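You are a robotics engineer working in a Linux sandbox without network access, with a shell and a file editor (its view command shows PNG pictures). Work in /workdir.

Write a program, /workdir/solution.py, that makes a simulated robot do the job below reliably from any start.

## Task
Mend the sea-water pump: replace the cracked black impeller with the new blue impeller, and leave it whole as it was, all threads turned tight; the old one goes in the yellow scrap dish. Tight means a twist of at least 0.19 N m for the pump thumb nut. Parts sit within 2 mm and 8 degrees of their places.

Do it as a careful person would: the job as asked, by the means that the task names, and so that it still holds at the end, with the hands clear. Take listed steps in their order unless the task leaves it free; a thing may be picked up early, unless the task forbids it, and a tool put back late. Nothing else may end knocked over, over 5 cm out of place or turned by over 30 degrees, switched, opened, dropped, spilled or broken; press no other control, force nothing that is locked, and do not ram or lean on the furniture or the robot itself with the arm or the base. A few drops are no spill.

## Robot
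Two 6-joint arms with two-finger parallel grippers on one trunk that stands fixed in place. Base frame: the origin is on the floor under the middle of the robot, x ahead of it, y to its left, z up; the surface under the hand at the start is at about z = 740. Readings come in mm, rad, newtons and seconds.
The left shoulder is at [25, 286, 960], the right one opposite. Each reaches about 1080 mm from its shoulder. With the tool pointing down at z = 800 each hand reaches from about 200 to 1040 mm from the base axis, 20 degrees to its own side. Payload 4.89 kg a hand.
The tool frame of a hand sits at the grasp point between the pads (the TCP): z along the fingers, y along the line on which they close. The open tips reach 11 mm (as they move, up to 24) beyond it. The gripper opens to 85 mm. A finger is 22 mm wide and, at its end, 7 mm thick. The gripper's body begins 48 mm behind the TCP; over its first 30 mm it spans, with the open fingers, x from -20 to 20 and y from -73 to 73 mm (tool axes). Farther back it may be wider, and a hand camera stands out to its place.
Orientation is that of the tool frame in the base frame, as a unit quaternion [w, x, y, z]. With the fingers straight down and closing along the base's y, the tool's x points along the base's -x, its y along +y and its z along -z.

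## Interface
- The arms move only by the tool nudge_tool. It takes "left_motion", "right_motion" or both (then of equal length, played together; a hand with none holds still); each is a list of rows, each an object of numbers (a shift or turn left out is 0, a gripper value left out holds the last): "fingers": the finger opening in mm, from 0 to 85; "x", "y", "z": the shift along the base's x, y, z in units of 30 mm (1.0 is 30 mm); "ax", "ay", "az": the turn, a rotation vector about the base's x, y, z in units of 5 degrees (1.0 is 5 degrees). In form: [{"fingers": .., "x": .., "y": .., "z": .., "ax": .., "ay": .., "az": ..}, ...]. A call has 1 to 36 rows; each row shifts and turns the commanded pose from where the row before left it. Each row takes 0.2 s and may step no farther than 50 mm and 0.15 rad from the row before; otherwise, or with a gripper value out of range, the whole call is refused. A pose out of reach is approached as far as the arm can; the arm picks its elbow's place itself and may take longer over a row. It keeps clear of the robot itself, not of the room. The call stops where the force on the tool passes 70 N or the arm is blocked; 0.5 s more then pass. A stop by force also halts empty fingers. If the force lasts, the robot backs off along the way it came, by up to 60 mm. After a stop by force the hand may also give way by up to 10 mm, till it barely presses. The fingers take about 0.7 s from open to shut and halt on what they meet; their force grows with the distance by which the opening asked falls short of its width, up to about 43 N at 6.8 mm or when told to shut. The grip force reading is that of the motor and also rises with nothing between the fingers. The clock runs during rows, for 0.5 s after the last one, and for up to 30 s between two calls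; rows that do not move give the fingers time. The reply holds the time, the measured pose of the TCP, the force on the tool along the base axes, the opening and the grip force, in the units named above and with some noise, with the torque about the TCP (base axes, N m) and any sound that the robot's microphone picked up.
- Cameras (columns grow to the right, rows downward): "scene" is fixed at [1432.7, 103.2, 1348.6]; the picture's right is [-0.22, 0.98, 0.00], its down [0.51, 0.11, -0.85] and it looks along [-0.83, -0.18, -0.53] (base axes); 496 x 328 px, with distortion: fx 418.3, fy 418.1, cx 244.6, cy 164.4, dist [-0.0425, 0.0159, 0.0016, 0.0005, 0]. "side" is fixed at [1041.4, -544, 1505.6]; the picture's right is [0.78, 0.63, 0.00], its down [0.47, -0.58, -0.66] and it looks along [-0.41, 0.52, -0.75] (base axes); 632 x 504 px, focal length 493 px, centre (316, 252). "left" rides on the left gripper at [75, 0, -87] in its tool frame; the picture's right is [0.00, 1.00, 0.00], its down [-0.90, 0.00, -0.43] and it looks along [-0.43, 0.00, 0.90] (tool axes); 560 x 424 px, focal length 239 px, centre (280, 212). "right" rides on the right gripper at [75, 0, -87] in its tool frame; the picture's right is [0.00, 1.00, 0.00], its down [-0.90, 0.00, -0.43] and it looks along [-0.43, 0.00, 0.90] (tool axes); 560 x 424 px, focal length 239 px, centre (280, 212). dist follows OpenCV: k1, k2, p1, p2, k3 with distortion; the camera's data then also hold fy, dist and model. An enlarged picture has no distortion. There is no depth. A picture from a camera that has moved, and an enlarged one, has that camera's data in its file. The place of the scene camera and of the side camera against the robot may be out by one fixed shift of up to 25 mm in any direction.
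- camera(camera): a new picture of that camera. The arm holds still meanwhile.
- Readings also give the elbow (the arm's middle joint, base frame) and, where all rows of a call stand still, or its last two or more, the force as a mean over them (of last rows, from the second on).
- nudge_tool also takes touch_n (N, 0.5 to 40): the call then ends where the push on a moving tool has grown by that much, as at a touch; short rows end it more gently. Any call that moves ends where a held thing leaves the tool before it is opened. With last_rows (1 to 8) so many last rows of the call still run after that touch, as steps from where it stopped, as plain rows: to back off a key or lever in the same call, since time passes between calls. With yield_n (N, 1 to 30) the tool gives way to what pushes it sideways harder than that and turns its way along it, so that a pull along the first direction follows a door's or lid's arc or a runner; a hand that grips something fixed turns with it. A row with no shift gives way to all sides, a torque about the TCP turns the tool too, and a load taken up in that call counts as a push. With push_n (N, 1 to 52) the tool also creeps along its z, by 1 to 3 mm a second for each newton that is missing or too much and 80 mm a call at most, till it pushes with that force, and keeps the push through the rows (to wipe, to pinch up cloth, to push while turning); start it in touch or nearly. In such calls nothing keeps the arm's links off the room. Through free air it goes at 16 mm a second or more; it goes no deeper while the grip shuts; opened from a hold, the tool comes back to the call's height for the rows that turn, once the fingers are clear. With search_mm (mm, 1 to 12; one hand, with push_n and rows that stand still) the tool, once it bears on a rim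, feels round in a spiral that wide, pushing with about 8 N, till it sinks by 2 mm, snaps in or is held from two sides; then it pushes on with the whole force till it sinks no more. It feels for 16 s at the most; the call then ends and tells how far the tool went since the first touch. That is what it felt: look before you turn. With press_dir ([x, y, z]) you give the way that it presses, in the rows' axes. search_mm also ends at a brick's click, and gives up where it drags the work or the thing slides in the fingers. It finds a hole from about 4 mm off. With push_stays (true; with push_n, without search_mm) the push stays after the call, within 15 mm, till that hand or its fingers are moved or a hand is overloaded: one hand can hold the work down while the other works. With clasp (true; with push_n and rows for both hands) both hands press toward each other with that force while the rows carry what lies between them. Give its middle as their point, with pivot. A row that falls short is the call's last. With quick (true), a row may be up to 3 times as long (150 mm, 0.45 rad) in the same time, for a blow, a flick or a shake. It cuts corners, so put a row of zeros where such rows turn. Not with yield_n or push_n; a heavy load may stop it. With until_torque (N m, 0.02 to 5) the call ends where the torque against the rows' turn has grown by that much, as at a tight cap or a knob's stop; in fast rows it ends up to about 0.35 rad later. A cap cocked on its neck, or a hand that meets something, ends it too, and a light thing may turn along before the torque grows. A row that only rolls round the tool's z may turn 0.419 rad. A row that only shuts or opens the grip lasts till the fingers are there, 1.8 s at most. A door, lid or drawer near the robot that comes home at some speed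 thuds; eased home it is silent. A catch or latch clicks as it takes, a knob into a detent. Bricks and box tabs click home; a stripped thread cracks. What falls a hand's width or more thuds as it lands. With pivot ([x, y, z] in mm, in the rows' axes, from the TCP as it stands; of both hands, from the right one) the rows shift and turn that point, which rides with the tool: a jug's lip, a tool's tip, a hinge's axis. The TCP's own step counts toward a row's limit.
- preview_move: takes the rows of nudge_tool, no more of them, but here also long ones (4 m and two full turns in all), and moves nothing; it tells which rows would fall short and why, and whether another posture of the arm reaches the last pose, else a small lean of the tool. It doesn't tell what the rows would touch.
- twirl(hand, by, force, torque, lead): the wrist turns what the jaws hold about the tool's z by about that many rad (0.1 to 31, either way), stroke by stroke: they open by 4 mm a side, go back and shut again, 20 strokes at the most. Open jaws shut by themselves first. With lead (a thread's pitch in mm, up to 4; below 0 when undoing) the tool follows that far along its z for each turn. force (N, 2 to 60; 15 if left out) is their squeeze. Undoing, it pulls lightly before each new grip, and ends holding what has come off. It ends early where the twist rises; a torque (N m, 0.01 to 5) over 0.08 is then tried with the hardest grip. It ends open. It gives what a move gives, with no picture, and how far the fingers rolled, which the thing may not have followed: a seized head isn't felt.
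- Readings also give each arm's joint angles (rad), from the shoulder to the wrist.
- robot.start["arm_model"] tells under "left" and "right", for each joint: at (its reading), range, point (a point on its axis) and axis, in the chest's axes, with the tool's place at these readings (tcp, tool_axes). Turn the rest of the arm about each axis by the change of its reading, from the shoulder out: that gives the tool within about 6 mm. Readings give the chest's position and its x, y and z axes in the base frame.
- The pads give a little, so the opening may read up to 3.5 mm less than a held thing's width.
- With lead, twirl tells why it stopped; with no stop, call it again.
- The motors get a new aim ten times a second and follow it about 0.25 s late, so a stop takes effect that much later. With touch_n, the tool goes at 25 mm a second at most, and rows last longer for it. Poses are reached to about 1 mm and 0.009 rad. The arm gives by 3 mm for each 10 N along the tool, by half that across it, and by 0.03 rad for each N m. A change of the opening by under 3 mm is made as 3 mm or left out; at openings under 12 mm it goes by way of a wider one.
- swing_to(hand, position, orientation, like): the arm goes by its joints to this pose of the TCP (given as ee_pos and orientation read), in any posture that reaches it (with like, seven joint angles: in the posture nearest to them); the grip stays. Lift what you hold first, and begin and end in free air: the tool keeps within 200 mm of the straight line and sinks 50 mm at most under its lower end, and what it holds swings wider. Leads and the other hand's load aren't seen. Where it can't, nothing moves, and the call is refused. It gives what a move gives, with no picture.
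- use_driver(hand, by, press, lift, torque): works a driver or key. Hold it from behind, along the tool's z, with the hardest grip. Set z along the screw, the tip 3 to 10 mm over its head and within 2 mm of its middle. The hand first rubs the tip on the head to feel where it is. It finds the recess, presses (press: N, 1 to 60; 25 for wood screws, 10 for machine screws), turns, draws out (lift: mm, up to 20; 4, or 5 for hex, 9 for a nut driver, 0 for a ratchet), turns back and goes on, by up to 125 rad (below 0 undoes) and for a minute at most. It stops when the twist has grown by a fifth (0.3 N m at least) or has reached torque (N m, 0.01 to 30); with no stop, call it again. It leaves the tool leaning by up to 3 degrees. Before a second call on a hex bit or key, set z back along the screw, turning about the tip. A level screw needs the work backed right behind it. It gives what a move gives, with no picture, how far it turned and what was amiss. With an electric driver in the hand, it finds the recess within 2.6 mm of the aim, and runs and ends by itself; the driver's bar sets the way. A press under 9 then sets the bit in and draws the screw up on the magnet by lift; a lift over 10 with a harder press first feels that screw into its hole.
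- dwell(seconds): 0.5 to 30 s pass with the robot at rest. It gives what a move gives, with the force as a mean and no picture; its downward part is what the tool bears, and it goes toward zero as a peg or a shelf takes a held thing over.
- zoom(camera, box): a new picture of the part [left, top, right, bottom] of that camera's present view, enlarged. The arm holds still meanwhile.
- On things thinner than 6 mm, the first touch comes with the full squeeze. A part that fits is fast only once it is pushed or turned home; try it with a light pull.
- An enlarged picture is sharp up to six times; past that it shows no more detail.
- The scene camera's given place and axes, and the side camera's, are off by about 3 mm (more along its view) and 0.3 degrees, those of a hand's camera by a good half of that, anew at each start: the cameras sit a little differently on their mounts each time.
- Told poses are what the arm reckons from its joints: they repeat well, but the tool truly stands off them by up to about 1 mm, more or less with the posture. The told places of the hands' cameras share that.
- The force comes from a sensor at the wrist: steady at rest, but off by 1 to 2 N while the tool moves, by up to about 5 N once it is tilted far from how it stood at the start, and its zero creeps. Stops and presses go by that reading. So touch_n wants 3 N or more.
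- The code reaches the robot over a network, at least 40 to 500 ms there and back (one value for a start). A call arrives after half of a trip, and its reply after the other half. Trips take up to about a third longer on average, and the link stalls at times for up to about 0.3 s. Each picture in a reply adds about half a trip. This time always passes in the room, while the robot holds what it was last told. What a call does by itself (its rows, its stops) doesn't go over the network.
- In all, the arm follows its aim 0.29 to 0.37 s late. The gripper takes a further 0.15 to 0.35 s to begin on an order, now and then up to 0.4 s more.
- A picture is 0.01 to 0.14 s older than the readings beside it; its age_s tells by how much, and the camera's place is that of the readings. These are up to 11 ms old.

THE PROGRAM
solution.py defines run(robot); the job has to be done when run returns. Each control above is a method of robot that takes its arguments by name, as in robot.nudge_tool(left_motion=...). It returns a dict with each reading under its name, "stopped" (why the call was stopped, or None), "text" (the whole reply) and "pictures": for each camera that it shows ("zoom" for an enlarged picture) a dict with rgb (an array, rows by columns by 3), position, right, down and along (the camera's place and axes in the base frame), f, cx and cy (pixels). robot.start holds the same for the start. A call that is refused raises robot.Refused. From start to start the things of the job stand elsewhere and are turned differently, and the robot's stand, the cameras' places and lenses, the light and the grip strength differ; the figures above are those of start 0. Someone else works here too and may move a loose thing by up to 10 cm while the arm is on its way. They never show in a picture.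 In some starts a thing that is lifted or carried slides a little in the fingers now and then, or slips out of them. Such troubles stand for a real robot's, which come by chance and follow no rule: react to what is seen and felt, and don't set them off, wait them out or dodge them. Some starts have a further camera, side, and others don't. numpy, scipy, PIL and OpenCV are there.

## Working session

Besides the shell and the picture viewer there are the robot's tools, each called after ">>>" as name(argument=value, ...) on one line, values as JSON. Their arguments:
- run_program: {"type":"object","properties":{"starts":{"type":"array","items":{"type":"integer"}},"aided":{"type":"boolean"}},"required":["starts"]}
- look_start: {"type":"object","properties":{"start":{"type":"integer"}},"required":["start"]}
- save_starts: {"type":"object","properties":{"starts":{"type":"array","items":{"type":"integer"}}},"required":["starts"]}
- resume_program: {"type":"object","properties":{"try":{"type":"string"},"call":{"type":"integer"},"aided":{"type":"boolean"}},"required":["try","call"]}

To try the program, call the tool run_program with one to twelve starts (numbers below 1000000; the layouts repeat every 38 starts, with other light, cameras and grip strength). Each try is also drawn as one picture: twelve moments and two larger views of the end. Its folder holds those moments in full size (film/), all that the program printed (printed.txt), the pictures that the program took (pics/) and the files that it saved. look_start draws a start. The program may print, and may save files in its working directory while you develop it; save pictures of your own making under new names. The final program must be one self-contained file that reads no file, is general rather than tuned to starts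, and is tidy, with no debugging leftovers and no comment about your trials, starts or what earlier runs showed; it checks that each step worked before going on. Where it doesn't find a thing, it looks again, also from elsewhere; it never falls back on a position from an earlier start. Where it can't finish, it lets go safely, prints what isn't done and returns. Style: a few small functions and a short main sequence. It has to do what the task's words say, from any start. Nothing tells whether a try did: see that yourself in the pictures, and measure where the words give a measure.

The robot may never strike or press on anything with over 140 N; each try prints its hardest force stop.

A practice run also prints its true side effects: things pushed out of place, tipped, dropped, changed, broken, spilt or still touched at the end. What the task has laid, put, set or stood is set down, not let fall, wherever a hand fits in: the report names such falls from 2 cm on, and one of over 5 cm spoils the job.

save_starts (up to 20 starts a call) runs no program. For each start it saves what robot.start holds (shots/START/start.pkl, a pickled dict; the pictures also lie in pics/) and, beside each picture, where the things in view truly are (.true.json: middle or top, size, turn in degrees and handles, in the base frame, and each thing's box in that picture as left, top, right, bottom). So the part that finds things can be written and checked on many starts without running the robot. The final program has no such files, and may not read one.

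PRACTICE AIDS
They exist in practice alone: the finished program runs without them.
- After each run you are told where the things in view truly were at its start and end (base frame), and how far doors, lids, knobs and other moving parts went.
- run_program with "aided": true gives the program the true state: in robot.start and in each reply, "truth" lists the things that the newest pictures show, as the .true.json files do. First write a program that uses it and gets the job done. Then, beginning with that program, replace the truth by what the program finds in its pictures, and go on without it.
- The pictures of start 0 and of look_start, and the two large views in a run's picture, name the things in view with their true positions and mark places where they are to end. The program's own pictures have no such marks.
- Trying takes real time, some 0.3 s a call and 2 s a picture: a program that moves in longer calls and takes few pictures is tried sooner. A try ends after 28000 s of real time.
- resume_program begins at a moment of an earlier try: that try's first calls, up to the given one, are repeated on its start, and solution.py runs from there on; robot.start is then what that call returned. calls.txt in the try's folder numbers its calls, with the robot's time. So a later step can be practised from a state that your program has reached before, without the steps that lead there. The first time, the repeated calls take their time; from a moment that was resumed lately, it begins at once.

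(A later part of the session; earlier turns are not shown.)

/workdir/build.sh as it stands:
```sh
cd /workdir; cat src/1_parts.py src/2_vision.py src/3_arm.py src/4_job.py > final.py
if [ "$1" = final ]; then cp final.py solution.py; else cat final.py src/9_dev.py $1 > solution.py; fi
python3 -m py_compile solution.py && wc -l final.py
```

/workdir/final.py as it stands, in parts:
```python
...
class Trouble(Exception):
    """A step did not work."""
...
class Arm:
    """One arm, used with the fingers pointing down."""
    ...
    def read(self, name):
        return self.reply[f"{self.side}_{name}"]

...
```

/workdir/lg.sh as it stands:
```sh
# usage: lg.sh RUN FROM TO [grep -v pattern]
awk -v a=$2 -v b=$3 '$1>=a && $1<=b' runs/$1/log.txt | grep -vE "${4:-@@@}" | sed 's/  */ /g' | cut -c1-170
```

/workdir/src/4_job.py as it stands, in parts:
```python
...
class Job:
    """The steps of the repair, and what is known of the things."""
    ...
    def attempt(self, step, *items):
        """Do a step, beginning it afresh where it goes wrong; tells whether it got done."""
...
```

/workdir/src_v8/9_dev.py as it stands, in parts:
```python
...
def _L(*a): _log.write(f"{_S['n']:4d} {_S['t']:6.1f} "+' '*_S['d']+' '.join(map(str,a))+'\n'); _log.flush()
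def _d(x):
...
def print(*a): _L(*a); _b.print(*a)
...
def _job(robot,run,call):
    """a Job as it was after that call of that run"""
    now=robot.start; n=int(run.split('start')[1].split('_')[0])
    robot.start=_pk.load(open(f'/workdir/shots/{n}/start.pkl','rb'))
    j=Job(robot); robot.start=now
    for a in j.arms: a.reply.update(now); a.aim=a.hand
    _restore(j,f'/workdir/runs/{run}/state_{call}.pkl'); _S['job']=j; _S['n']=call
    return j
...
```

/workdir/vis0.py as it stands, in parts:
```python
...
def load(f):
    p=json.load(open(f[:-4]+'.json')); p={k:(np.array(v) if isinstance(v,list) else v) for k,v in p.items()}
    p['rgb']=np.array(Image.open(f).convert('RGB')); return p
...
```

```bash
cd /workdir; sh lg.sh 057_start340 62 999 | head -90; for r in 048_start306; do n=$(grep "does not go on" runs/$r/log.txt | awk '{print $1}' | head -1); sh lg.sh $r $((n-14)) $((n+32)); done
```

```text
 62 0.0 > attempt take_off thumb nut1
 62 0.0 > take_off thumb nut1
 62 0.0 > pick_up thumb nut1
 62 0.0 > lift_off_seat thumb nut1
 62 0.0 < lift_off_seat None 
 62 0.0 > find thumb nut <700.0 175.0 749.0 y0.0> <795.4 16.0 826.0 y-0.0>
 63 207.0 . l 1 [85] [720.1, 175.1, 890.2] y0.0 F[0.0, 0.1, -0.1] T-0.02 w84.7 g0.1 e[0.1,0.1,0.2] s25 
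 64 207.0 loose thumb nut (749.00) [700. 175.] (<708.2 156.7 761.4 y-93.5 t90.0> 0.14) 4.1s
 65 214.4 . l 5 [85] [815.8, 17.4, 891.1] y0.0 F[-0.1, 0.0, 0.2] T-0.01 w84.7 g0.1 e[0.4,1.4,1.1] s37 
 66 214.4 loose thumb nut (826.00 837.00) [795.37 15.99] (<782.3 23.0 837.0 y14.2> 0.23) 5.3s
 67 222.9 . l 5 [85] [665.9, 84.9, 1030.2] y0.0 F[0.0, -0.2, 0.1] T0.0 w84.7 g0.1 e[0.5,-0.1,0.2] s43 
 69 225.2 . l 4 [85] [743.0, 131.4, 890.0] y0.0 F[0.1, -0.4, 0.3] T0.0 w84.7 g0.0 e[1.0,-0.5,0.0] s42 
 70 225.2 loose thumb nut (749.00 761.00) [722.05 131.86] (<721.1 141.7 761.4 y177.7 t90.0> 0.68) 1.5s
 71 228.2 . l 1 [85] [741.4, 141.8, 890.1] y0.0 F[0.1, -0.3, -0.2] T-0.01 w84.7 g0.1 e[0.3,0.1,0.1] s10 
 72 228.2 loose thumb nut (749.00) [721.06 141.65] (<718.3 141.8 761.4 y-3.6 t89.9> 0.70) 0.7s
 72 228.2 < find <718.3 141.8 761.4 y-3.6 t89.9> 
 72 228.2 > grasp thumb nut1 <718.3 141.8 761.4 y-3.6 t89.9>
 72 228.2 > best_hold thumb nut1 <718.3 141.8 761.4 y-3.6 t89.9>
 72 228.2 < best_hold <718.0 139.3 778.9 y90.0> 
 73 231.4 . l 5 [35] [718.5, 138.8, 890.7] y89.8 F[0.3, 0.0, 0.1] T0.0 w35.1 g0.0 e[0.5,-0.5,0.7] s23 
 74 235.7 . l 17 {'touch_n': 6} [718.9, 139.0, 808.2] y89.8 F[0.2, -0.2, 0.3] T0.01 w35.1 g0.0 e[0.9,-0.3,-0.7] s5 
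 75 237.8 . l 6 {'touch_n': 6} [717.9, 139.1, 779.8] y89.8 F[0.0, -0.1, 0.2] T0.02 w35.1 g0.1 e[-0.1,-0.2,0.9] s5 
 76 239.5 . l 1 [12] [717.9, 139.1, 779.8] y89.8 F[-0.1, 0.1, 0.2] T0.02 w24.4 g50.8 e[-0.1,-0.2,0.9] s0 
 76 239.5 TRUE pump thumb nut (718, 134, 761, 179, 90)
 76 239.5 < grasp None 
 77 241.4 . l 5 [717.5, 139.2, 891.2] y89.8 F[0.0, 0.1, -0.7] T0.0 w24.4 g51.4 e[-0.5,-0.1,1.2] s22 
 77 241.4 TRUE pump thumb nut (718, 134, 873, 179, 90)
 77 241.4 Trouble: the thumb nut is not upright in the fingers.
 77 241.4 > lay_aside
 77 241.4 > stand_up <693.0 184.0 749.0 y0.0>
 78 242.7 . l 2 [692.5, 184.3, 890.3] y95.9 F[0.2, -0.1, -0.1] T0.0 w24.1 g50.1 e[-0.5,0.3,0.3] s26 
 78 242.7 TRUE pump thumb nut (693, 179, 872, -175, 90)
 79 244.0 . l 2 [692.3, 184.0, 839.6] y95.8 F[0.0, -0.2, -0.1] T0.02 w24.1 g50.6 e[-0.7,0.0,0.6] s26 
 79 244.0 TRUE pump thumb nut (693, 179, 821, -175, 90)
 80 246.7 . l 9 [691.1, 203.6, 791.5] y95.4 F[-1.2, -0.7, -1.2] T0.2 w24.1 g50.6 e[0.2,-0.1,1.3] s6 
 80 246.7 TRUE pump thumb nut (693, 185, 788, 110, 25)
 80 246.7 TRUE pump thumb nut (829, 74, 833, -180, 0)
 80 246.7 TRUE pump thumb nut (766, 183, 756, 116, 0)
 81 250.3 . l 18 {'touch_n': 4} [691.3, 203.7, 769.4] y95.4 F[-0.9, -0.5, -0.3] T0.2 w24.1 g50.7 STOP the force on the tool changed by as much 
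 81 250.3 TRUE pump thumb nut (693, 185, 766, 110, 25)
 82 251.8 . l 1 [35] [691.2, 203.7, 769.4] y95.4 F[-0.9, -0.4, -0.5] T0.17 w34.8 g0.0 e[-0.1,0.0,0.0] s0 
 82 251.8 TRUE pump thumb nut (693, 190, 756, 108, 0)
 83 255.4 . l 9 [690.2, 204.3, 890.0] y95.6 F[0.1, 0.1, -0.1] T0.01 w34.8 g0.1 e[-1.1,0.6,0.0] s13 
 83 255.4 < stand_up None 
 83 255.4 > take_off thumb nut1
 83 255.4 > pick_up thumb nut1
 83 255.4 > lift_off_seat thumb nut1
 83 255.4 < lift_off_seat None 
 83 255.4 > find thumb nut <692.8 188.2 749.0 y7.3> <795.4 16.0 826.0 y-0.0>
 84 257.5 . l 6 [85] [711.3, 188.9, 890.1] y0.2 F[-0.7, 0.3, 0.2] T0.01 w85.3 g0.1 e[-1.5,0.7,0.1] s27 
 85 257.5 loose thumb nut (749.00) [692.84 188.24] (<693.0 190.4 749.0 y0.8> 0.98) 0.7s
 85 257.5 < find <693.0 190.4 749.0 y0.8> 
 85 257.5 > grasp thumb nut1 <693.0 190.4 749.0 y0.8>
 85 257.5 > best_hold thumb nut1 <693.0 190.4 749.0 y0.8>
 85 257.5 < best_hold <693.0 190.4 776.5 y0.0> 
 86 260.8 . l 1 [35] [692.2, 191.0, 889.5] y0.2 F[0.2, 0.1, 0.1] T0.01 w34.8 g0.1 e[-0.8,0.6,-0.5] s20 
 87 265.1 . l 17 {'touch_n': 6} [692.4, 190.9, 807.0] y0.2 F[-0.3, 0.2, 0.5] T0.01 w34.8 g0.1 e[-0.6,0.5,0.5] s5 
 88 265.1 match thumb nut r 4 (<693.4 190.4 749.0 y0.8> 0.85) 0.1s
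 89 267.9 . l 7 {'touch_n': 6} [692.7, 190.9, 776.6] y0.2 F[-0.1, -0.1, 0.4] T-0.01 w34.8 g0.1 e[-0.3,0.5,0.1] s4 
 90 269.4 . l 1 [12] [692.7, 190.9, 776.7] y0.2 F[-0.1, -0.1, 0.4] T0.01 w24.1 g51.1 e[-0.3,0.5,0.2] s0 
 90 269.4 < grasp None 
 91 271.3 . l 5 [691.8, 191.2, 889.7] y0.2 F[-0.3, 0.1, -0.8] T-0.02 w24.1 g50.5 e[-1.2,0.8,-0.3] s23 
 91 271.3 TRUE pump thumb nut (692, 191, 869, 106, 0)
 91 271.3 < pick_up None held <0.5 0.0 -27.7 y0.6 t0.5>
 91 271.3 > lay_aside
 91 271.3 > set_down <693.0 184.0 749.0 y0.0>
 91 271.3 > best_hold thumb nut1 <693.0 184.0 749.0 y0.0>
 91 271.3 < best_hold <693.0 184.0 776.5 y0.0> 
 92 272.4 . l 1 [691.6, 184.9, 890.1] y-0.3 F[0.0, 0.2, -0.4] T0.0 w24.1 g50.6 e[-0.9,0.9,0.1] s6 
 92 272.4 TRUE pump thumb nut (692, 185, 870, 106, 0)
 93 273.9 . l 3 [691.5, 184.6, 811.9] y-0.3 F[0.1, 0.1, -0.1] T0.01 w24.1 g50.1 e[-1.0,0.6,0.2] s26 
 93 273.9 TRUE pump thumb nut (692, 185, 792, 106, 0)
 93 273.9 TRUE pump thumb nut (829, 74, 833, -180, 0)
 93 273.9 TRUE pump thumb nut (766, 183, 756, 116, 0)
 94 276.0 . l 6 {'touch_n': 5} [692.0, 184.7, 786.3] y-0.3 F[0.0, 0.0, 0.2] T0.0 w24.1 g50.9 e[-0.5,0.7,-0.4] s4 
 94 276.0 TRUE pump thumb nut (692, 185, 766, 106, 0)
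 94 276.0 > lower <693.0 184.0 749.0 y0.0> 10 4
 95 278.3 . l 10 {'touch_n': 4} [692.1, 184.8, 776.6] y-0.3 F[-0.1, 0.2, 1.0] T0.0 w24.1 g50.6 STOP the force on the tool changed by as much 
 95 278.3 TRUE pump thumb nut (692, 185, 757, 106, 0)
 95 278.3 < lower -0.10 
 96 279.8 . l 1 [35] [692.1, 184.7, 776.6] y-0.3 F[-0.1, -0.1, 0.6] T0.0 w35.1 g0.1 e[0.0,-0.1,0.0] s0 
 97 281.9 . l 6 [691.3, 184.6, 889.7] y-0.3 F[-0.2, 0.1, -0.4] T0.0 w35.1 g0.1 e[-0.8,-0.2,-0.3] s19 
 97 281.9 < set_down None 
 97 281.9 > find thumb nut <693.0 184.0 749.0 y0.0>
 98 283.7 . l 1 [85] [712.9, 183.4, 889.9] y-0.2 F[-0.5, 0.3, -0.1] T0.0 w85.3 g0.0 e[-0.1,-0.6,-0.1] s21 
 99 283.7 loose thumb nut (749.00) [693. 184.] (<692.5 185.2 749.0 y13.7> 0.97) 0.8s
 99 283.7 < find <692.5 185.2 749.0 y-1.3> 
 99 283.7 < take_off None 
 99 283.7 True
 99 283.7 > attempt withdraw
 183 408.4 . r 5 [52] [699.5, 55.4, 890.4] y35.3 F[0.3, 0.1, 0.4] T-0.01 w52.0 g0.1 e[0.0,0.1,0.4] s4 
 184 412.7 . r 17 {'touch_n': 6} [699.0, 55.2, 806.9] y35.2 F[-0.3, 0.4, 0.9] T0.0 w52.0 g0.0 e[-0.5,-0.1,-0.1] s5 
 185 412.7 match new impeller r 4 (<699.5 55.0 749.0 y5.2> 0.84) 0.2s
 186 415.4 . r 7 {'touch_n': 6} [699.5, 55.4, 776.7] y35.3 F[-0.1, 0.0, 0.9] T-0.01 w52.0 g0.0 e[0.0,0.1,-0.3] s4 
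 187 416.9 . r 1 [39] [699.3, 55.1, 777.7] y35.3 F[-0.1, -0.8, 2.9] T0.0 w37.2 g2.4 e[-0.2,-0.2,0.7] s0 
 187 416.9 < grasp None 
 188 418.7 . r 5 [699.0, 55.1, 890.0] y35.3 F[-0.4, 0.0, -0.2] T-0.01 w38.8 g1.3 e[-0.5,-0.2,-0.0] s23 
 188 418.7 < pick_up None held <0.0 0.0 -28.7 y-90.1 t0.5>
 188 418.7 > install
 188 418.7 > find pump <847.6 -95.7 749.0 y-0.2>
 189 421.2 . r 8 [867.0, -96.6, 889.7] y0.0 F[-0.6, 1.1, 0.9] T-0.02 w38.8 g1.5 e[-0.6,-0.9,-0.3] s28 
 190 421.2 match pump r 20 (<847.5 -95.7 749.0 y179.7> 0.76) 0.4s
 190 421.2 < find <847.5 -95.7 749.0 y-0.3> 
 190 421.2 < find_pump None pump <847.5 -95.7 749.0 y-0.3>
 191 423.5 . r 4 [846.9, -95.8, 889.6] y29.5 F[0.1, -0.3, 0.3] T-0.01 w38.8 g1.7 e[-0.5,-0.1,-0.4] s5 
 192 424.8 . r 2 [847.1, -95.7, 857.2] y29.5 F[-0.4, 0.7, 0.6] T-0.01 w38.8 g0.8 e[-0.3,0.0,-0.5] s16 
 192 424.8 > check_hold
 193 424.8 match new impeller r 4 (<846.6 -96.8 827.1 y119.4 t0.6> 0.78) 0.4s
 193 424.8 < check_hold None held <-2.3 -0.6 -28.7 y-90.1 t1.0>
 194 426.5 . r 1 [848.6, -94.6, 852.6] y30.0 F[-0.5, 0.0, 0.9] T-0.01 w38.8 g1.1 e[-0.5,-0.6,-0.1] s6 
 195 427.6 . r 1 [848.8, -94.6, 848.5] y30.0 F[-0.5, 0.0, 0.7] T0.0 w38.8 g1.3 e[-0.3,-0.6,-0.2] s4 
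 195 427.6 > lower <847.5 -95.7 795.0 y-60.3> 0 4
 196 429.2 . r 13 {'touch_n': 4} [849.0, -94.9, 844.6] y30.0 F[-0.3, 0.4, 0.6] T0.0 w43.5 g21.6 STOP the force on the tool changed by as much 
 196 429.2 < lower 20.92 
 196 429.2 > lower <847.5 -95.7 795.0 y-60.3> 0 15
 197 431.3 . r 11 {'touch_n': 15} [848.6, -94.9, 838.2] y29.7 F[-3.7, -1.8, 2.6] T-0.08 w44.0 g24.6 STOP the force on the tool changed by as much 
 197 431.3 < lower 14.52 
 197 431.3 Trouble: the new impeller does not go on.
 198 433.4 . r 6 {'touch_n': 30} [848.8, -94.0, 862.9] y29.7 F[-0.5, 0.1, 0.1] T-0.02 w44.0 g24.3 e[0.2,0.9,-0.3] s4 
 199 434.6 . r 2 [848.9, -93.9, 890.3] y29.7 F[-0.1, 0.2, -0.1] T-0.01 w44.0 g24.4 e[0.3,1.0,0.3] s13 
 199 434.6 > lay_aside
 199 434.6 > free_spot new impeller
 200 436.4 . r 5 [677.4, -65.8, 1029.8] y0.2 F[0.3, -0.1, 0.3] T-0.02 w44.0 g23.9 e[-0.1,-0.1,-0.2] s45 
 201 436.4 < free_spot <706.5 -8.7 749.0 y-0.3> 
 201 436.4 > set_down <706.5 -8.7 749.0 y-0.3>
 201 436.4 > best_hold new impeller <706.5 -8.7 749.0 y-0.3>
 201 436.4 < best_hold <706.5 -8.7 777.0 y89.7> 
 202 439.7 . r 10 [705.9, -5.6, 890.1] y89.7 F[-0.5, -0.3, 0.6] T0.0 w44.0 g24.6 e[0.1,0.8,0.1] s26 
 203 441.1 . r 3 [706.2, -5.8, 813.1] y90.2 F[0.1, 0.0, 0.9] T-0.01 w44.0 g24.1 e[0.4,0.6,0.4] s26 
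 204 443.2 . r 6 {'touch_n': 5} [706.1, -6.0, 787.5] y90.2 F[0.1, 0.0, 0.9] T0.01 w44.0 g23.9 e[0.3,0.4,-0.2] s4 
 204 443.2 > lower <706.5 -8.7 749.0 y-0.3> 0 4
 205 445.1 . r 6 {'touch_n': 4} [705.9, -5.7, 782.3] y90.2 F[-0.4, 0.0, 1.5] T0.0 w44.0 g23.7 STOP the force on the tool changed by as much 
 205 445.1 < lower 4.62 
 206 447.2 . r 1 [52] [705.9, -5.7, 782.3] y90.2 F[-0.4, 0.0, 0.9] T0.0 w52.0 g0.1 e[0.0,0.0,0.0] s0 
 207 449.2 . r 6 [706.2, -6.0, 890.0] y90.2 F[-0.1, -0.1, 0.2] T-0.02 w52.0 g0.0 e[0.3,-0.3,-0.0] s18 
 207 449.2 < set_down None 
 207 449.2 > put_on new impeller
 207 449.2 > lift_off_seat new impeller
 207 449.2 < lift_off_seat None 
 207 449.2 > pick_up new impeller
 207 449.2 > lift_off_seat new impeller
 207 449.2 < lift_off_seat None 
 207 449.2 > find new impeller <706.5 -8.7 749.0 y-0.3> <847.5 -95.7 795.0 y-0.3>
 208 451.1 . r 5 [85] [726.4, -8.9, 890.4] y-0.1 F[-0.7, -0.1, 0.6] T-0.02 w85.2 g0.1 e[-0.1,-0.2,0.4] s21 
 209 451.1 loose new impeller (749.00) [706.46 -8.72] (<707.8 -8.1 749.0 y0.9> 0.99) 0.3s
 209 451.1 < find <707.8 -8.1 749.0 y0.9> 
 209 451.1 > grasp new impeller <707.8 -8.1 749.0 y0.9>
 209 451.1 > best_hold new impeller <707.8 -8.1 749.0 y0.9>
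 209 451.1 < best_hold <707.8 -8.1 777.0 y-89.1> 
 210 453.6 . r 5 [52] [707.9, -8.9, 890.5] y-89.4 F[-0.1, 0.1, 0.9] T0.0 w52.0 g0.0 e[0.1,-0.8,0.5] s19 
 211 457.8 . r 17 {'touch_n': 6} [708.3, -8.6, 807.2] y-89.2 F[-0.4, 0.1, 0.8] T0.0 w52.0 g0.1 e[0.5,-0.5,0.2] s5 
 212 457.8 match new impeller r 4 (<707.5 -8.0 749.0 y0.9> 0.92) 0.2s
 213 460.6 . r 7 {'touch_n': 6} [708.0, -8.0, 776.5] y-89.2 F[-0.4, -0.1, 1.2] T0.0 w52.0 g0.0 e[0.2,0.1,-0.5] s4 
 214 462.1 . r 1 [39] [708.0, -8.0, 777.4] y-89.2 F[-0.8, 0.4, 3.2] T0.0 w39.5 g1.4 e[0.2,0.1,0.4] s0 
 214 462.1 < grasp None 
 215 463.9 . r 5 [707.5, -8.2, 889.9] y-89.2 F[-0.1, 0.1, -0.3] T-0.02 w39.5 g1.4 e[-0.3,-0.1,-0.1] s23 
 215 463.9 < pick_up None held <0.1 0.0 -28.4 y-89.9 t0.1>
 215 463.9 > install
 215 463.9 > find pump <847.5 -95.7 749.0 y-0.3>
 216 466.9 . r 11 [867.5, -95.6, 890.2] y-0.2 F[-0.5, 0.6, 0.5] T-0.01 w39.5 g0.6 e[0.0,0.1,0.2] s26 
 217 466.9 match pump r 20 (<847.4 -95.6 749.0 y179.7> 0.75) 0.4s
 217 466.9 < find <847.4 -95.6 749.0 y-0.3> 
 217 466.9 < find_pump None pump <847.4 -95.6 749.0 y-0.3>
 218 469.3 . r 4 [848.1, -95.3, 890.0] y29.5 F[-0.1, -0.3, 0.3] T-0.02 w39.5 g1.2 e[0.8,0.4,-0.0] s5 
 219 470.6 . r 2 [848.2, -95.4, 857.3] y29.3 F[-0.6, -0.4, 1.2] T0.0 w39.5 g1.6 e[0.9,0.3,-0.1] s16 
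 219 470.6 > check_hold
 220 470.6 match new impeller r 4 (<848.4 -95.8 830.1 y119.1 t0.5> 0.75) 0.3s
 220 470.6 < check_hold None held <0.8 -0.5 -28.4 y-90.2 t0.8>
 221 472.3 . r 1 [846.5, -95.6, 852.2] y29.9 F[-0.2, -0.2, 0.6] T0.0 w39.5 g1.2 e[0.1,-0.0,-0.2] s5 
 222 473.3 . r 1 [846.5, -95.6, 848.0] y29.8 F[-0.1, 0.0, 1.0] T0.01 w39.5 g1.5 e[0.1,-0.0,-0.4] s4 
 222 473.3 > lower <847.4 -95.6 795.0 y-60.3> 0 4
 223 475.5 . r 13 {'touch_n': 4} [847.3, -95.7, 841.0] y29.8 F[-0.5, -0.5, 0.7] T0.0 w43.5 g20.1 STOP the force on the tool changed by as much 
 223 475.5 < lower 17.60 
 223 475.5 > lower <847.4 -95.6 795.0 y-60.3> 0 15
 224 478.2 . r 9 {'touch_n': 15} [846.4, -96.3, 832.0] y29.8 F[-0.4, -0.9, 2.6] T-0.04 w44.0 g22.3 STOP the force on the tool changed by as much 
 224 478.2 < lower 8.60 
 225 479.7 . r 1 [52] [845.8, -95.4, 832.2] y29.8 F[-0.4, -0.1, 1.0] T0.0 w52.5 g0.1 e[-0.6,0.9,0.2] s0 
 226 481.1 . r 3 [846.2, -95.4, 889.4] y29.8 F[-0.1, 0.0, 0.4] T-0.02 w52.5 g0.1 e[-0.2,0.9,-0.6] s19 
 226 481.1 < install None 
 226 481.1 > lift_off_seat new impeller
 226 481.1 > find pump <847.4 -95.6 749.0 y-0.3>
 227 482.7 . r 4 [85] [867.2, -94.6, 889.9] y-0.0 F[-0.4, 0.1, 1.0] T-0.01 w85.2 g0.1 e[-0.2,1.0,-0.1] s5 
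 228 482.7 match pump r 20 (<847.6 -95.8 749.0 y179.8> 0.96) 0.5s
 228 482.7 < find <847.6 -95.8 749.0 y-0.2> 
 228 482.7 < find_pump None pump <847.6 -95.8 749.0 y-0.2>
 229 482.7 match new impeller r 6 (<847.3 -95.8 795.8 y-0.0> 0.98) 0.4s
 229 482.7 < lift_off_seat 0.80 
 229 482.7 < put_on None 
 229 482.7 > attempt put_on chamber
 229 482.7 > put_on chamber
 229 482.7 > lift_off_seat chamber
 229 482.7 < lift_off_seat None 
 229 482.7 > pick_up chamber
 229 482.7 > lift_off_seat chamber
 229 482.7 < lift_off_seat None 
 229 482.7 > find chamber <680.7 -74.3 749.0 y-0.2> <847.6 -95.8 795.0 y-0.2>
```

```bash
cd /workdir && cat > x12.py <<'EOF'
def _run(robot):
    j=_job(robot,'054_start340',156); j.arm.aim=j.arm.hand; j.arm.dropped=True
    print(j.attempt(j.take_off,j.chamber)); j.attempt(j.withdraw)
EOF
sh build.sh x12.py; for f in x5.py x6.py x7.py x8.py x.py; do echo "--- $f"; cat $f; done
```

```text
1031 final.py
--- x5.py
_run0=_run
def _run(robot):
    j=_job(robot,'029_start20',641); _S['n']=648; rng=np.random.default_rng(5)
    j.load=None; n=j.nuts[1] if j.nuts[1].on_pump or True else None
    n=min(j.nuts,key=lambda n:np.linalg.norm((j.pump@n.seat)[:2,3]-[826,-29]))
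    n.on_pump=True; n.at=pose(826,-29,749)
    _recover(j,n)
    for k in range(7):
        nut=j.nuts[k%3]
        spot,h=j.pump@nut.seat@pose(*rng.uniform(-3,3,2)),rng.uniform(12,25)
        try:
            if not (_drop(j,nut,'pump thumb nut',spot,int(h),rng.uniform(0,10),rng) and _recover(j,nut)): break
        except Trouble as e: print('X',e); j.free_hand()
--- x6.py
def _true(j,name,near):
    j.travel(pose(*near[:2,3]+[0,0],960)); j.arm.look()
    T=[t for t in j.arm.reply.get('truth',[]) if t['name']==name]
    return [(*map(int,t['centre']),int(t['yaw']),int(t['tilt'])) for t in T]
def _drop(j,item,name,xy,z,tilt,rng):
    """drop with the hand at height z, the item over pump+xy"""
    arm=j.arm
    if not j.attempt(j.pick_up,item): return False
    spot=turned_like(j.pump@pose(*xy),arm.heading(j.pump)+yaw_of(item.held),item.part.turn)@pose(yaw=rng.uniform(-1,1)*min(np.hypot(*xy),20))
    hand=upright(item.hand_for(spot),z)
    j.travel(upright(hand,CLEAR),step=30); arm.move(hand@pitched(tilt))
    try: arm.play([{'z':.2,'fingers':min(85,arm.read('width')+8)},{'z':.2},{'z':.1}])
    except Trouble: pass
    arm.move(upright(arm.aim,905))
    arm.dropped=True; j.free_hand(); arm.dropped=False
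    print('DROP',name,xy,z,round(tilt),spot[:2,3].round(),_true(j,name,spot))
    return True
def _run(robot):
    j=_job(robot,RUN,CALL); rng=np.random.default_rng(1)
    for who,name,xy,z,tilt in DROPS:
        item=getattr(j,who)
        if xy is None:
            print('put on',who,j.attempt(j.put_on,item)); continue
        try:
            if not _drop(j,item,name,xy,z,tilt,rng): break
        except Trouble as e: print('X',e); j.free_hand(); continue
        n=_S['n']; ok=j.attempt(j.scrap if who=='old' else j.put_on,item); print('RECOVERED' if ok else 'FAILED',n,_S['n'],_true(j,name,j.dish if who=='old' else j.pump))
        if not ok: break
--- x7.py
_att=Job.attempt
def _attempt(self, step, *items):
    for _ in range(4):
        try:
            self.free_hand(); step(*items); return True
        except (Trouble, self.arm.robot.Refused) as trouble:
            print(f"Trouble: {trouble}.")
    return False
Job.attempt=_attempt
--- x8.py
def _run(robot):
    j=_job(robot,RUN,CALL); arm=j.arm
    for nut in j.nuts: print(j.attempt(j.tighten,nut))
    for nut in j.nuts:
        j.find_pump(); seat=j.pump@nut.seat
        across = yaw_of(j.pump) + np.degrees(np.arctan2(nut.seat[1, 3], nut.seat[0, 3]))
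        hold = turned_like(pose(*seat[:2, 3], seat[2, 3] + 29, across), arm.heading(seat), 180) @ pose(yaw=-20)
        j.go_round_nut(hold); arm.grip(0); out=[]
        for k in range(16):
            arm.play(roll(1.5)); arm.look()
            T=[t for t in arm.reply['truth'] if t['name']=='pump thumb nut' and np.linalg.norm(np.array(t['centre'][:2])-seat[:2,3])<8]
            out.append(f"{arm.read('ft_torque')[2]:.2f}@{T[0]['yaw']:.0f}" if T else str(arm.read('ft_torque')[2]))
        print(' '.join(out)); arm.grip(31); arm.rise(CLEAR)
--- x.py
RUN,CALL='024_start20',185
DROPS=[('new','',None,0,0)]
DROPS+=[('chamber','pump chamber',xy,z,t) for xy,z,t in (((-6,3),885,0),((-2,-2),890,2),((3,1),890,0),((-1,3),880,4),((-100,10),890,0),((-15,5),890,0))]
def _true(j,name,near):
    j.travel(pose(*near[:2,3]+[0,0],960)); j.arm.look()
    T=[t for t in j.arm.reply.get('truth',[]) if t['name']==name]
    return [(*map(int,t['centre']),int(t['yaw']),int(t['tilt'])) for t in T]
def _drop(j,item,name,xy,z,tilt,rng):
    """drop with the hand at height z, the item over pump+xy"""
    arm=j.arm
    if not j.attempt(j.pick_up,item): return False
    spot=turned_like(j.pump@pose(*xy),arm.heading(j.pump)+yaw_of(item.held),item.part.turn)@pose(yaw=rng.uniform(-1,1)*min(np.hypot(*xy),20))
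    hand=upright(item.hand_for(spot),z)
    j.travel(upright(hand,CLEAR),step=30); arm.move(hand@pitched(tilt))
    try: arm.play([{'z':.2,'fingers':min(85,arm.read('width')+8)},{'z':.2},{'z':.1}])
    except Trouble: pass
    arm.move(upright(arm.aim,905))
    arm.dropped=True; j.free_hand(); arm.dropped=False
    print('DROP',name,xy,z,round(tilt),spot[:2,3].round(),_true(j,name,spot))
    return True
def _run(robot):
    j=_job(robot,RUN,CALL); rng=np.random.default_rng(1)
    for who,name,xy,z,tilt in DROPS:
        item=getattr(j,who)
        if xy is None:
            print('put on',who,j.attempt(j.put_on,item)); continue
        try:
            if not _drop(j,item,name,xy,z,tilt,rng): break
        except Trouble as e: print('X',e); j.free_hand(); continue
        n=_S['n']; ok=j.attempt(j.scrap if who=='old' else j.put_on,item); print('RECOVERED' if ok else 'FAILED',n,_S['n'],_true(j,name,j.dish if who=='old' else j.pump))
        if not ok: break
_att=Job.attempt
def _attempt(self, step, *items):
    for _ in range(4):
        try:
            self.free_hand(); step(*items); return True
        except (Trouble, self.arm.robot.Refused) as trouble:
            print(f"Trouble: {trouble}.")
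    return False
Job.attempt=_attempt
```

>>> resume_program(try="054_start340", call=157, aided=true)

```text
start 340: the program ran to its end; ended at 412 s after 20 calls; force stops 0; side effects: none; picture: runs/058_start340/film.png
truly, at the start (base frame, mm): new blue impeller middle [647.0, 128.0, 760.0], turned 25.0 degrees; pump chamber middle [795.0, 46.0, 808.0], turned 180.0 degrees; pump cover middle [795.0, 46.0, 830.0], turned 180.0 degrees; pump thumb nut middle [795.0, 16.0, 833.0], turned 180.0 degrees; pump thumb nut middle [829.0, 74.0, 833.0], turned 180.0 degrees; pump thumb nut middle [761.0, 74.0, 833.0], turned 180.0 degrees; yellow scrap dish inside top [495.0, 60.0, 753.0], turned 180.0 degrees; yellow scrap dish middle [495.0, 60.0, 761.0], turned 180.0 degrees; pump leaflet middle [815.0, -211.0, 873.0], turned -179.0 degrees; pump pedestal middle [795.0, 55.0, 793.0], turned 180.0 degrees; pump kit board middle [795.0, 80.0, 744.0], turned 180.0 degrees
truly, at the end (base frame, mm): new blue impeller middle [647.0, 128.0, 760.0], turned 25.0 degrees; pump chamber middle [624.0, 31.0, 762.0], turned -180.0 degrees; pump cover middle [527.0, 175.0, 758.0], turned 180.0 degrees; pump thumb nut middle [767.0, 184.0, 756.0], turned 118.0 degrees; pump thumb nut middle [839.0, 185.0, 756.0], turned 115.0 degrees; pump thumb nut middle [694.0, 185.0, 756.0], turned 106.0 degrees; cracked black impeller middle [795.0, 55.0, 806.0], turned -180.0 degrees; yellow scrap dish inside top [495.0, 60.0, 753.0], turned 180.0 degrees; yellow scrap dish middle [495.0, 60.0, 761.0], turned 180.0 degrees; pump pedestal middle [795.0, 55.0, 793.0], turned -180.0 degrees
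True
```

```bash
cd /workdir && cat > x13.py <<'EOF'
# practice only: let go of the load at random moments of plain moves
import sys as _sys
_rng=np.random.default_rng(); _P=0.05; _left=[0]
_att=Job.attempt
def _attempt(self,*a):
    _left[0]=2; return _att(self,*a)
Job.attempt=_attempt
_pl=Arm.play
def _play3(self,rows,**o):
    j=_S.get('job')
    if j and j.load and self is j.arm and not o and _left[0] and _sys._getframe(1).f_code.co_name=='move':
        hits=np.flatnonzero(_rng.random(len(rows))<_P)
        if len(hits):
            k=max(hits[0]-1,0); _left[0]-=1
            rows=[dict(r) for r in rows[:k+4]]; rows[k]['fingers']=min(85,max(self.read('width'),j.load.part.fingers[2])+6)
            _pl(self,rows); self.dropped=True
            _L('FORCED',j.load.part.name,_d(self.hand))
            raise Trouble('forced '+j.load.part.name)
    return _pl(self,rows,**o)
Arm.play=_play3
_pr=print
def print(*a):
    _L(*a)
    if not str(a[0]).startswith('Trouble'): _b.print(str(a[0])[:70])
EOF
sh build.sh x13.py
```

```text
1031 final.py
```

>>> run_program(starts=[400,401,402,403,404,405,406,407,408,409,410,411], aided=true)

```text
start 400: the program ran to its end; ended at 1002 s after 509 calls; force stops 0; side effects: none; picture: runs/059_start400/film.png
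truly, at the start (base frame, mm): new blue impeller middle [647.0, 120.0, 760.0], turned 54.0 degrees; pump chamber middle [845.0, -4.0, 808.0], turned 180.0 degrees; pump cover middle [845.0, -4.0, 830.0], turned -180.0 degrees; pump thumb nut middle [845.0, -34.0, 833.0], turned -180.0 degrees; pump thumb nut middle [879.0, 24.0, 833.0], turned -180.0 degrees; pump thumb nut middle [811.0, 24.0, 833.0], turned -180.0 degrees; yellow scrap dish inside top [545.0, 10.0, 753.0], turned -180.0 degrees; yellow scrap dish middle [545.0, 10.0, 761.0], turned -180.0 degrees; pump leaflet middle [856.0, -267.0, 873.0], turned -179.0 degrees; pump kit board middle [845.0, 30.0, 744.0], turned -180.0 degrees; pump pedestal middle [845.0, 5.0, 793.0], turned -180.0 degrees
truly, at the end (base frame, mm): new blue impeller middle [647.0, 120.0, 760.0], turned 54.0 degrees; pump chamber middle [793.0, 34.0, 810.0], turned 45.0 degrees; pump cover middle [559.0, 124.0, 758.0], turned -180.0 degrees; pump thumb nut middle [731.0, 135.0, 756.0], turned 122.0 degrees; pump thumb nut middle [872.0, 136.0, 756.0], turned 119.0 degrees; pump thumb nut middle [800.0, 136.0, 756.0], turned -34.0 degrees; cracked black impeller middle [830.0, 6.0, 806.0], turned -178.0 degrees; yellow scrap dish inside top [545.0, 10.0, 753.0], turned -180.0 degrees; yellow scrap dish middle [545.0, 10.0, 761.0], turned -180.0 degrees; pump pedestal middle [830.0, 7.0, 793.0], turned 180.0 degrees; pump kit board middle [845.0, 30.0, 744.0], turned -180.0 degrees
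Not done: take off the chamber, scrap the old impeller, put on the new

start 401: the program ran to its end; ended at 970 s after 513 calls; force stops 0; side effects: pm worn was dropped, not set down; picture: runs/059_start401/film.png
truly, at the start (base frame, mm): new blue impeller middle [650.0, 74.0, 760.0], turned -129.0 degrees; pump chamber middle [795.0, -104.0, 808.0], turned 180.0 degrees; pump cover middle [795.0, -104.0, 830.0], turned 180.0 degrees; pump thumb nut middle [795.0, -134.0, 833.0], turned 180.0 degrees; pump thumb nut middle [829.0, -76.0, 833.0], turned 180.0 degrees; pump thumb nut middle [761.0, -76.0, 833.0], turned 180.0 degrees; yellow scrap dish inside top [495.0, -90.0, 753.0], turned 180.0 degrees; pump leaflet middle [832.0, -373.0, 873.0], turned 175.0 degrees; pump kit board middle [795.0, -70.0, 744.0], turned 180.0 degrees; pump pedestal middle [795.0, -95.0, 793.0], turned 180.0 degrees; yellow scrap dish middle [495.0, -90.0, 761.0], turned 180.0 degrees
truly, at the end (base frame, mm): new blue impeller middle [651.0, 79.0, 760.0], turned -136.0 degrees; pump chamber middle [625.0, -83.0, 762.0], turned 180.0 degrees; pump cover middle [525.0, 26.0, 758.0], turned 180.0 degrees; pump thumb nut middle [695.0, 35.0, 756.0], turned 88.0 degrees; pump thumb nut middle [629.0, 51.0, 756.0], turned -74.0 degrees; pump thumb nut middle [765.0, 34.0, 756.0], turned 162.0 degrees; cracked black impeller middle [670.0, -124.0, 760.0], turned -120.0 degrees; yellow scrap dish inside top [495.0, -90.0, 753.0], turned 180.0 degrees
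Not done: scrap the old impeller, put on the new impeller, put on the

start 402: the program ran to its end; ended at 1554 s after 719 calls; force stops 0; side effects: pm worn was dropped, not set down; picture: runs/059_start402/film.png
truly, at the start (base frame, mm): new blue impeller middle [653.0, 123.0, 760.0], turned 16.0 degrees; pump chamber middle [795.0, -54.0, 808.0], turned 180.0 degrees; pump cover middle [795.0, -54.0, 830.0], turned 180.0 degrees; pump thumb nut middle [795.0, -84.0, 833.0], turned 180.0 degrees; pump thumb nut middle [829.0, -26.0, 833.0], turned 180.0 degrees; pump thumb nut middle [761.0, -26.0, 833.0], turned 180.0 degrees; yellow scrap dish inside top [495.0, -40.0, 753.0], turned 180.0 degrees; pump leaflet middle [745.0, -320.0, 873.0], turned -179.0 degrees; yellow scrap dish middle [495.0, -40.0, 761.0], turned 180.0 degrees; pump pedestal middle [795.0, -45.0, 793.0], turned 180.0 degrees
truly, at the end (base frame, mm): new blue impeller middle [795.0, -43.0, 806.0], turned 0.0 degrees; pump chamber middle [795.0, -53.0, 808.0], turned -180.0 degrees; pump cover middle [795.0, -52.0, 830.0], turned -180.0 degrees; pump thumb nut middle [795.0, -82.0, 833.0], turned 70.0 degrees; pump thumb nut middle [828.0, -23.0, 833.0], turned 158.0 degrees; pump thumb nut middle [761.0, -23.0, 833.0], turned 152.0 degrees; cracked black impeller middle [510.0, -43.0, 764.0], turned 158.0 degrees; yellow scrap dish inside top [495.0, -38.0, 753.0], turned 180.0 degrees; yellow scrap dish middle [495.0, -38.0, 761.0], turned 180.0 degrees
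The pump is mended.

start 403: the simulator could not run this start; take another

start 404: the program ran to its end; ended at 1202 s after 644 calls; force stops 0; side effects: none; picture: runs/059_start404/film.png
truly, at the start (base frame, mm): new blue impeller middle [604.0, 71.0, 760.0], turned 127.0 degrees; pump chamber middle [795.0, -4.0, 808.0], turned 180.0 degrees; pump cover middle [795.0, -4.0, 830.0], turned -180.0 degrees; pump thumb nut middle [795.0, -34.0, 833.0], turned -180.0 degrees; pump thumb nut middle [829.0, 24.0, 833.0], turned -180.0 degrees; pump thumb nut middle [761.0, 24.0, 833.0], turned -180.0 degrees; yellow scrap dish inside top [495.0, 10.0, 753.0], turned -180.0 degrees; yellow scrap dish middle [495.0, 10.0, 761.0], turned -180.0 degrees; pump leaflet middle [742.0, -266.0, 873.0], turned 176.0 degrees; pump kit board middle [795.0, 30.0, 744.0], turned -180.0 degrees; pump pedestal middle [795.0, 5.0, 793.0], turned -180.0 degrees
truly, at the end (base frame, mm): new blue impeller middle [604.0, 71.0, 760.0], turned 127.0 degrees; pump chamber middle [627.0, -25.0, 762.0], turned 180.0 degrees; pump cover middle [526.0, 126.0, 758.0], turned 180.0 degrees; pump thumb nut middle [697.0, 134.0, 756.0], turned 123.0 degrees; pump thumb nut middle [837.0, 135.0, 756.0], turned 119.0 degrees; pump thumb nut middle [765.0, 135.0, 756.0], turned -178.0 degrees; cracked black impeller middle [779.0, 14.0, 817.0], turned -180.0 degrees; yellow scrap dish inside top [495.0, 10.0, 753.0], turned -180.0 degrees; yellow scrap dish middle [495.0, 10.0, 761.0], turned -180.0 degrees; pump pedestal middle [795.0, 5.0, 793.0], turned -180.0 degrees; pump kit board middle [795.0, 30.0, 744.0], turned -180.0 degrees
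Not done: scrap the old impeller, put on the new impeller, put on the

start 405: the program ran to its end; ended at 1062 s after 495 calls; force stops 0; side effects: none; picture: runs/059_start405/film.png
truly, at the start (base frame, mm): new blue impeller middle [559.0, 40.0, 760.0], turned 85.0 degrees; pump chamber middle [795.0, -104.0, 808.0], turned 180.0 degrees; pump cover middle [795.0, -104.0, 830.0], turned 180.0 degrees; pump thumb nut middle [795.0, -134.0, 833.0], turned 180.0 degrees; pump thumb nut middle [829.0, -76.0, 833.0], turned 180.0 degrees; pump thumb nut middle [761.0, -76.0, 833.0], turned 180.0 degrees; yellow scrap dish inside top [495.0, -90.0, 753.0], turned 180.0 degrees; yellow scrap dish middle [495.0, -90.0, 761.0], turned 180.0 degrees; pump leaflet middle [846.0, -377.0, 873.0], turned 178.0 degrees
truly, at the end (base frame, mm): new blue impeller middle [559.0, 40.0, 760.0], turned 85.0 degrees; pump chamber middle [759.0, -67.0, 810.0], turned 44.0 degrees; pump cover middle [696.0, 26.0, 758.0], turned 180.0 degrees; pump thumb nut middle [608.0, 35.0, 756.0], turned 87.0 degrees; pump thumb nut middle [511.0, 35.0, 756.0], turned 119.0 degrees; pump thumb nut middle [781.0, 35.0, 756.0], turned 115.0 degrees; cracked black impeller middle [795.0, -95.0, 806.0], turned 178.0 degrees; yellow scrap dish inside top [495.0, -90.0, 753.0], turned 180.0 degrees; yellow scrap dish middle [495.0, -90.0, 761.0], turned 180.0 degrees; pump pedestal middle [795.0, -95.0, 793.0], turned 180.0 degrees; pump kit board middle [795.0, -70.0, 744.0], turned 180.0 degrees
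Not done: take off the chamber, scrap the old impeller, put on the new

start 406: the program ran to its end; ended at 1183 s after 477 calls; force stops 0; side effects: none; picture: runs/059_start406/film.png
truly, at the start (base frame, mm): new blue impeller middle [630.0, 113.0, 760.0], turned 143.0 degrees; pump chamber middle [795.0, -54.0, 808.0], turned 180.0 degrees; pump cover middle [795.0, -54.0, 830.0], turned 180.0 degrees; pump thumb nut middle [795.0, -84.0, 833.0], turned 180.0 degrees; pump thumb nut middle [829.0, -26.0, 833.0], turned 180.0 degrees; pump thumb nut middle [761.0, -26.0, 833.0], turned 180.0 degrees; yellow scrap dish inside top [495.0, -40.0, 753.0], turned 180.0 degrees; pump leaflet middle [766.0, -326.0, 873.0], turned -174.0 degrees; yellow scrap dish middle [495.0, -40.0, 761.0], turned 180.0 degrees; pump pedestal middle [795.0, -45.0, 793.0], turned 180.0 degrees; pump kit board middle [795.0, -20.0, 744.0], turned 180.0 degrees
truly, at the end (base frame, mm): new blue impeller middle [630.0, 113.0, 760.0], turned 143.0 degrees; pump chamber middle [795.0, -54.0, 808.0], turned 180.0 degrees; pump cover middle [795.0, -54.0, 831.0], turned 180.0 degrees; pump thumb nut middle [873.0, -203.0, 747.0], turned -54.0 degrees; pump thumb nut middle [828.0, -25.0, 833.0], turned -180.0 degrees; pump thumb nut middle [764.0, 85.0, 756.0], turned -76.0 degrees; yellow scrap dish inside top [495.0, -40.0, 753.0], turned 180.0 degrees; yellow scrap dish middle [495.0, -40.0, 761.0], turned 180.0 degrees; pump pedestal middle [795.0, -44.0, 793.0], turned 180.0 degrees; pump kit board middle [795.0, -20.0, 744.0], turned 180.0 degrees
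Not done: take off the thumb nut, take off the thumb nut, take off the

start 407: the program ran to its end; ended at 1169 s after 600 calls; force stops 0; side effects: none; picture: runs/059_start407/film.png
truly, at the start (base frame, mm): new blue impeller middle [747.0, 14.0, 760.0], turned -112.0 degrees; pump chamber middle [895.0, -104.0, 808.0], turned 180.0 degrees; pump cover middle [895.0, -104.0, 830.0], turned -180.0 degrees; pump thumb nut middle [895.0, -134.0, 833.0], turned -180.0 degrees; pump thumb nut middle [929.0, -76.0, 833.0], turned -180.0 degrees; pump thumb nut middle [861.0, -76.0, 833.0], turned -180.0 degrees; yellow scrap dish inside top [595.0, -90.0, 753.0], turned -180.0 degrees; pump leaflet middle [770.0, -371.0, 873.0], turned -175.0 degrees; yellow scrap dish middle [595.0, -90.0, 761.0], turned -180.0 degrees
truly, at the end (base frame, mm): new blue impeller middle [747.0, 14.0, 760.0], turned -112.0 degrees; pump chamber middle [666.0, 24.0, 762.0], turned -179.0 degrees; pump cover middle [708.0, -88.0, 758.0], turned -180.0 degrees; pump thumb nut middle [752.0, 69.0, 756.0], turned -107.0 degrees; pump thumb nut middle [574.0, 36.0, 756.0], turned 86.0 degrees; pump thumb nut middle [807.0, 35.0, 756.0], turned -118.0 degrees; cracked black impeller middle [740.0, -90.0, 769.0], turned -164.0 degrees; yellow scrap dish inside top [595.0, -90.0, 753.0], turned 180.0 degrees; yellow scrap dish middle [595.0, -90.0, 761.0], turned 180.0 degrees
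Not done: scrap the old impeller, put on the new impeller, put on the

start 408: the program ran to its end; ended at 1076 s after 600 calls; force stops 0; side effects: none; picture: runs/059_start408/film.png
truly, at the start (base frame, mm): new blue impeller middle [588.0, 181.0, 760.0], turned 25.0 degrees; pump chamber middle [795.0, -4.0, 808.0], turned 180.0 degrees; pump cover middle [795.0, -4.0, 830.0], turned 180.0 degrees; pump thumb nut middle [795.0, -34.0, 833.0], turned 180.0 degrees; pump thumb nut middle [829.0, 24.0, 833.0], turned 180.0 degrees; pump thumb nut middle [761.0, 24.0, 833.0], turned 180.0 degrees; yellow scrap dish inside top [495.0, 10.0, 753.0], turned 180.0 degrees; yellow scrap dish middle [495.0, 10.0, 761.0], turned 180.0 degrees; pump leaflet middle [862.0, -258.0, 873.0], turned 178.0 degrees
truly, at the end (base frame, mm): new blue impeller middle [588.0, 181.0, 760.0], turned 25.0 degrees; pump chamber middle [621.0, 32.0, 762.0], turned 56.0 degrees; pump cover middle [524.0, 125.0, 758.0], turned 180.0 degrees; pump thumb nut middle [696.0, 134.0, 756.0], turned 2.0 degrees; pump thumb nut middle [838.0, 134.0, 756.0], turned 119.0 degrees; pump thumb nut middle [766.0, 134.0, 756.0], turned 56.0 degrees; cracked black impeller middle [578.0, 1.0, 769.0], turned -78.0 degrees; yellow scrap dish inside top [495.0, 10.0, 753.0], turned 180.0 degrees; yellow scrap dish middle [495.0, 10.0, 761.0], turned 180.0 degrees; pump pedestal middle [795.0, 5.0, 793.0], turned -180.0 degrees; pump kit board middle [795.0, 30.0, 744.0], turned 180.0 degrees
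Not done: scrap the old impeller, put on the new impeller, put on the

start 409: the program ran to its end; ended at 1139 s after 581 calls; force stops 0; side effects: none; picture: runs/059_start409/film.png
truly, at the start (base frame, mm): new blue impeller middle [550.0, 46.0, 760.0], turned -55.0 degrees; pump chamber middle [795.0, -104.0, 808.0], turned 180.0 degrees; pump cover middle [795.0, -104.0, 830.0], turned 180.0 degrees; pump thumb nut middle [795.0, -134.0, 833.0], turned 180.0 degrees; pump thumb nut middle [829.0, -76.0, 833.0], turned 180.0 degrees; pump thumb nut middle [761.0, -76.0, 833.0], turned 180.0 degrees; yellow scrap dish inside top [495.0, -90.0, 753.0], turned 180.0 degrees; pump leaflet middle [756.0, -369.0, 873.0], turned -179.0 degrees; yellow scrap dish middle [495.0, -90.0, 761.0], turned 180.0 degrees; pump pedestal middle [795.0, -95.0, 793.0], turned 180.0 degrees; pump kit board middle [795.0, -70.0, 744.0], turned 180.0 degrees
truly, at the end (base frame, mm): new blue impeller middle [795.0, -96.0, 806.0], turned -120.0 degrees; pump chamber middle [795.0, -105.0, 808.0], turned 180.0 degrees; pump cover middle [795.0, -106.0, 830.0], turned 180.0 degrees; pump thumb nut middle [795.0, -135.0, 833.0], turned 80.0 degrees; pump thumb nut middle [829.0, -76.0, 833.0], turned 121.0 degrees; pump thumb nut middle [761.0, -76.0, 833.0], turned 97.0 degrees; cracked black impeller middle [496.0, -90.0, 764.0], turned -180.0 degrees; yellow scrap dish inside top [495.0, -91.0, 753.0], turned 180.0 degrees; yellow scrap dish middle [495.0, -91.0, 761.0], turned 180.0 degrees
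The pump is mended.

start 410: the program ran to its end; ended at 1155 s after 640 calls; force stops 0; side effects: none; picture: runs/059_start410/film.png
truly, at the start (base frame, mm): new blue impeller middle [618.0, 17.0, 760.0], turned -10.0 degrees; pump chamber middle [845.0, -104.0, 808.0], turned 180.0 degrees; pump cover middle [845.0, -104.0, 830.0], turned 180.0 degrees; pump thumb nut middle [845.0, -134.0, 833.0], turned 180.0 degrees; pump thumb nut middle [879.0, -76.0, 833.0], turned 180.0 degrees; pump thumb nut middle [811.0, -76.0, 833.0], turned 180.0 degrees; yellow scrap dish inside top [545.0, -90.0, 753.0], turned 180.0 degrees; yellow scrap dish middle [545.0, -90.0, 761.0], turned 180.0 degrees
truly, at the end (base frame, mm): new blue impeller middle [845.0, -96.0, 806.0], turned 0.0 degrees; pump chamber middle [845.0, -106.0, 808.0], turned 180.0 degrees; pump cover middle [845.0, -106.0, 830.0], turned 180.0 degrees; pump thumb nut middle [846.0, -135.0, 833.0], turned 65.0 degrees; pump thumb nut middle [880.0, -77.0, 833.0], turned -95.0 degrees; pump thumb nut middle [812.0, -77.0, 833.0], turned 69.0 degrees; cracked black impeller middle [546.0, -90.0, 764.0], turned 180.0 degrees; yellow scrap dish inside top [546.0, -91.0, 753.0], turned 180.0 degrees; yellow scrap dish middle [546.0, -91.0, 761.0], turned 180.0 degrees
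The pump is mended.

start 411: the program ran to its end; ended at 994 s after 547 calls; force stops 0; side effects: none; picture: runs/059_start411/film.png
truly, at the start (base frame, mm): new blue impeller middle [600.0, 115.0, 760.0], turned -52.0 degrees; pump chamber middle [795.0, -4.0, 808.0], turned 180.0 degrees; pump cover middle [795.0, -4.0, 830.0], turned 180.0 degrees; pump thumb nut middle [795.0, -34.0, 833.0], turned 180.0 degrees; pump thumb nut middle [829.0, 24.0, 833.0], turned 180.0 degrees; pump thumb nut middle [761.0, 24.0, 833.0], turned 180.0 degrees; yellow scrap dish inside top [495.0, 10.0, 753.0], turned 180.0 degrees; pump leaflet middle [753.0, -251.0, 873.0], turned 180.0 degrees; yellow scrap dish middle [495.0, 10.0, 761.0], turned 180.0 degrees; pump kit board middle [795.0, 30.0, 744.0], turned 180.0 degrees
truly, at the end (base frame, mm): new blue impeller middle [600.0, 115.0, 760.0], turned -52.0 degrees; pump chamber middle [627.0, 17.0, 762.0], turned -180.0 degrees; pump cover middle [519.0, 126.0, 758.0], turned 180.0 degrees; pump thumb nut middle [694.0, 134.0, 756.0], turned 132.0 degrees; pump thumb nut middle [837.0, 134.0, 756.0], turned -164.0 degrees; pump thumb nut middle [765.0, 135.0, 756.0], turned 123.0 degrees; cracked black impeller middle [691.0, -28.0, 769.0], turned -73.0 degrees; yellow scrap dish inside top [495.0, 10.0, 753.0], turned 180.0 degrees; yellow scrap dish middle [495.0, 10.0, 761.0], turned 180.0 degrees; pump pedestal middle [795.0, 5.0, 793.0], turned -180.0 degrees; pump kit board middle [795.0, 30.0, 744.0], turned 180.0 degrees
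Not done: scrap the old impeller, put on the new impeller, put on the
```

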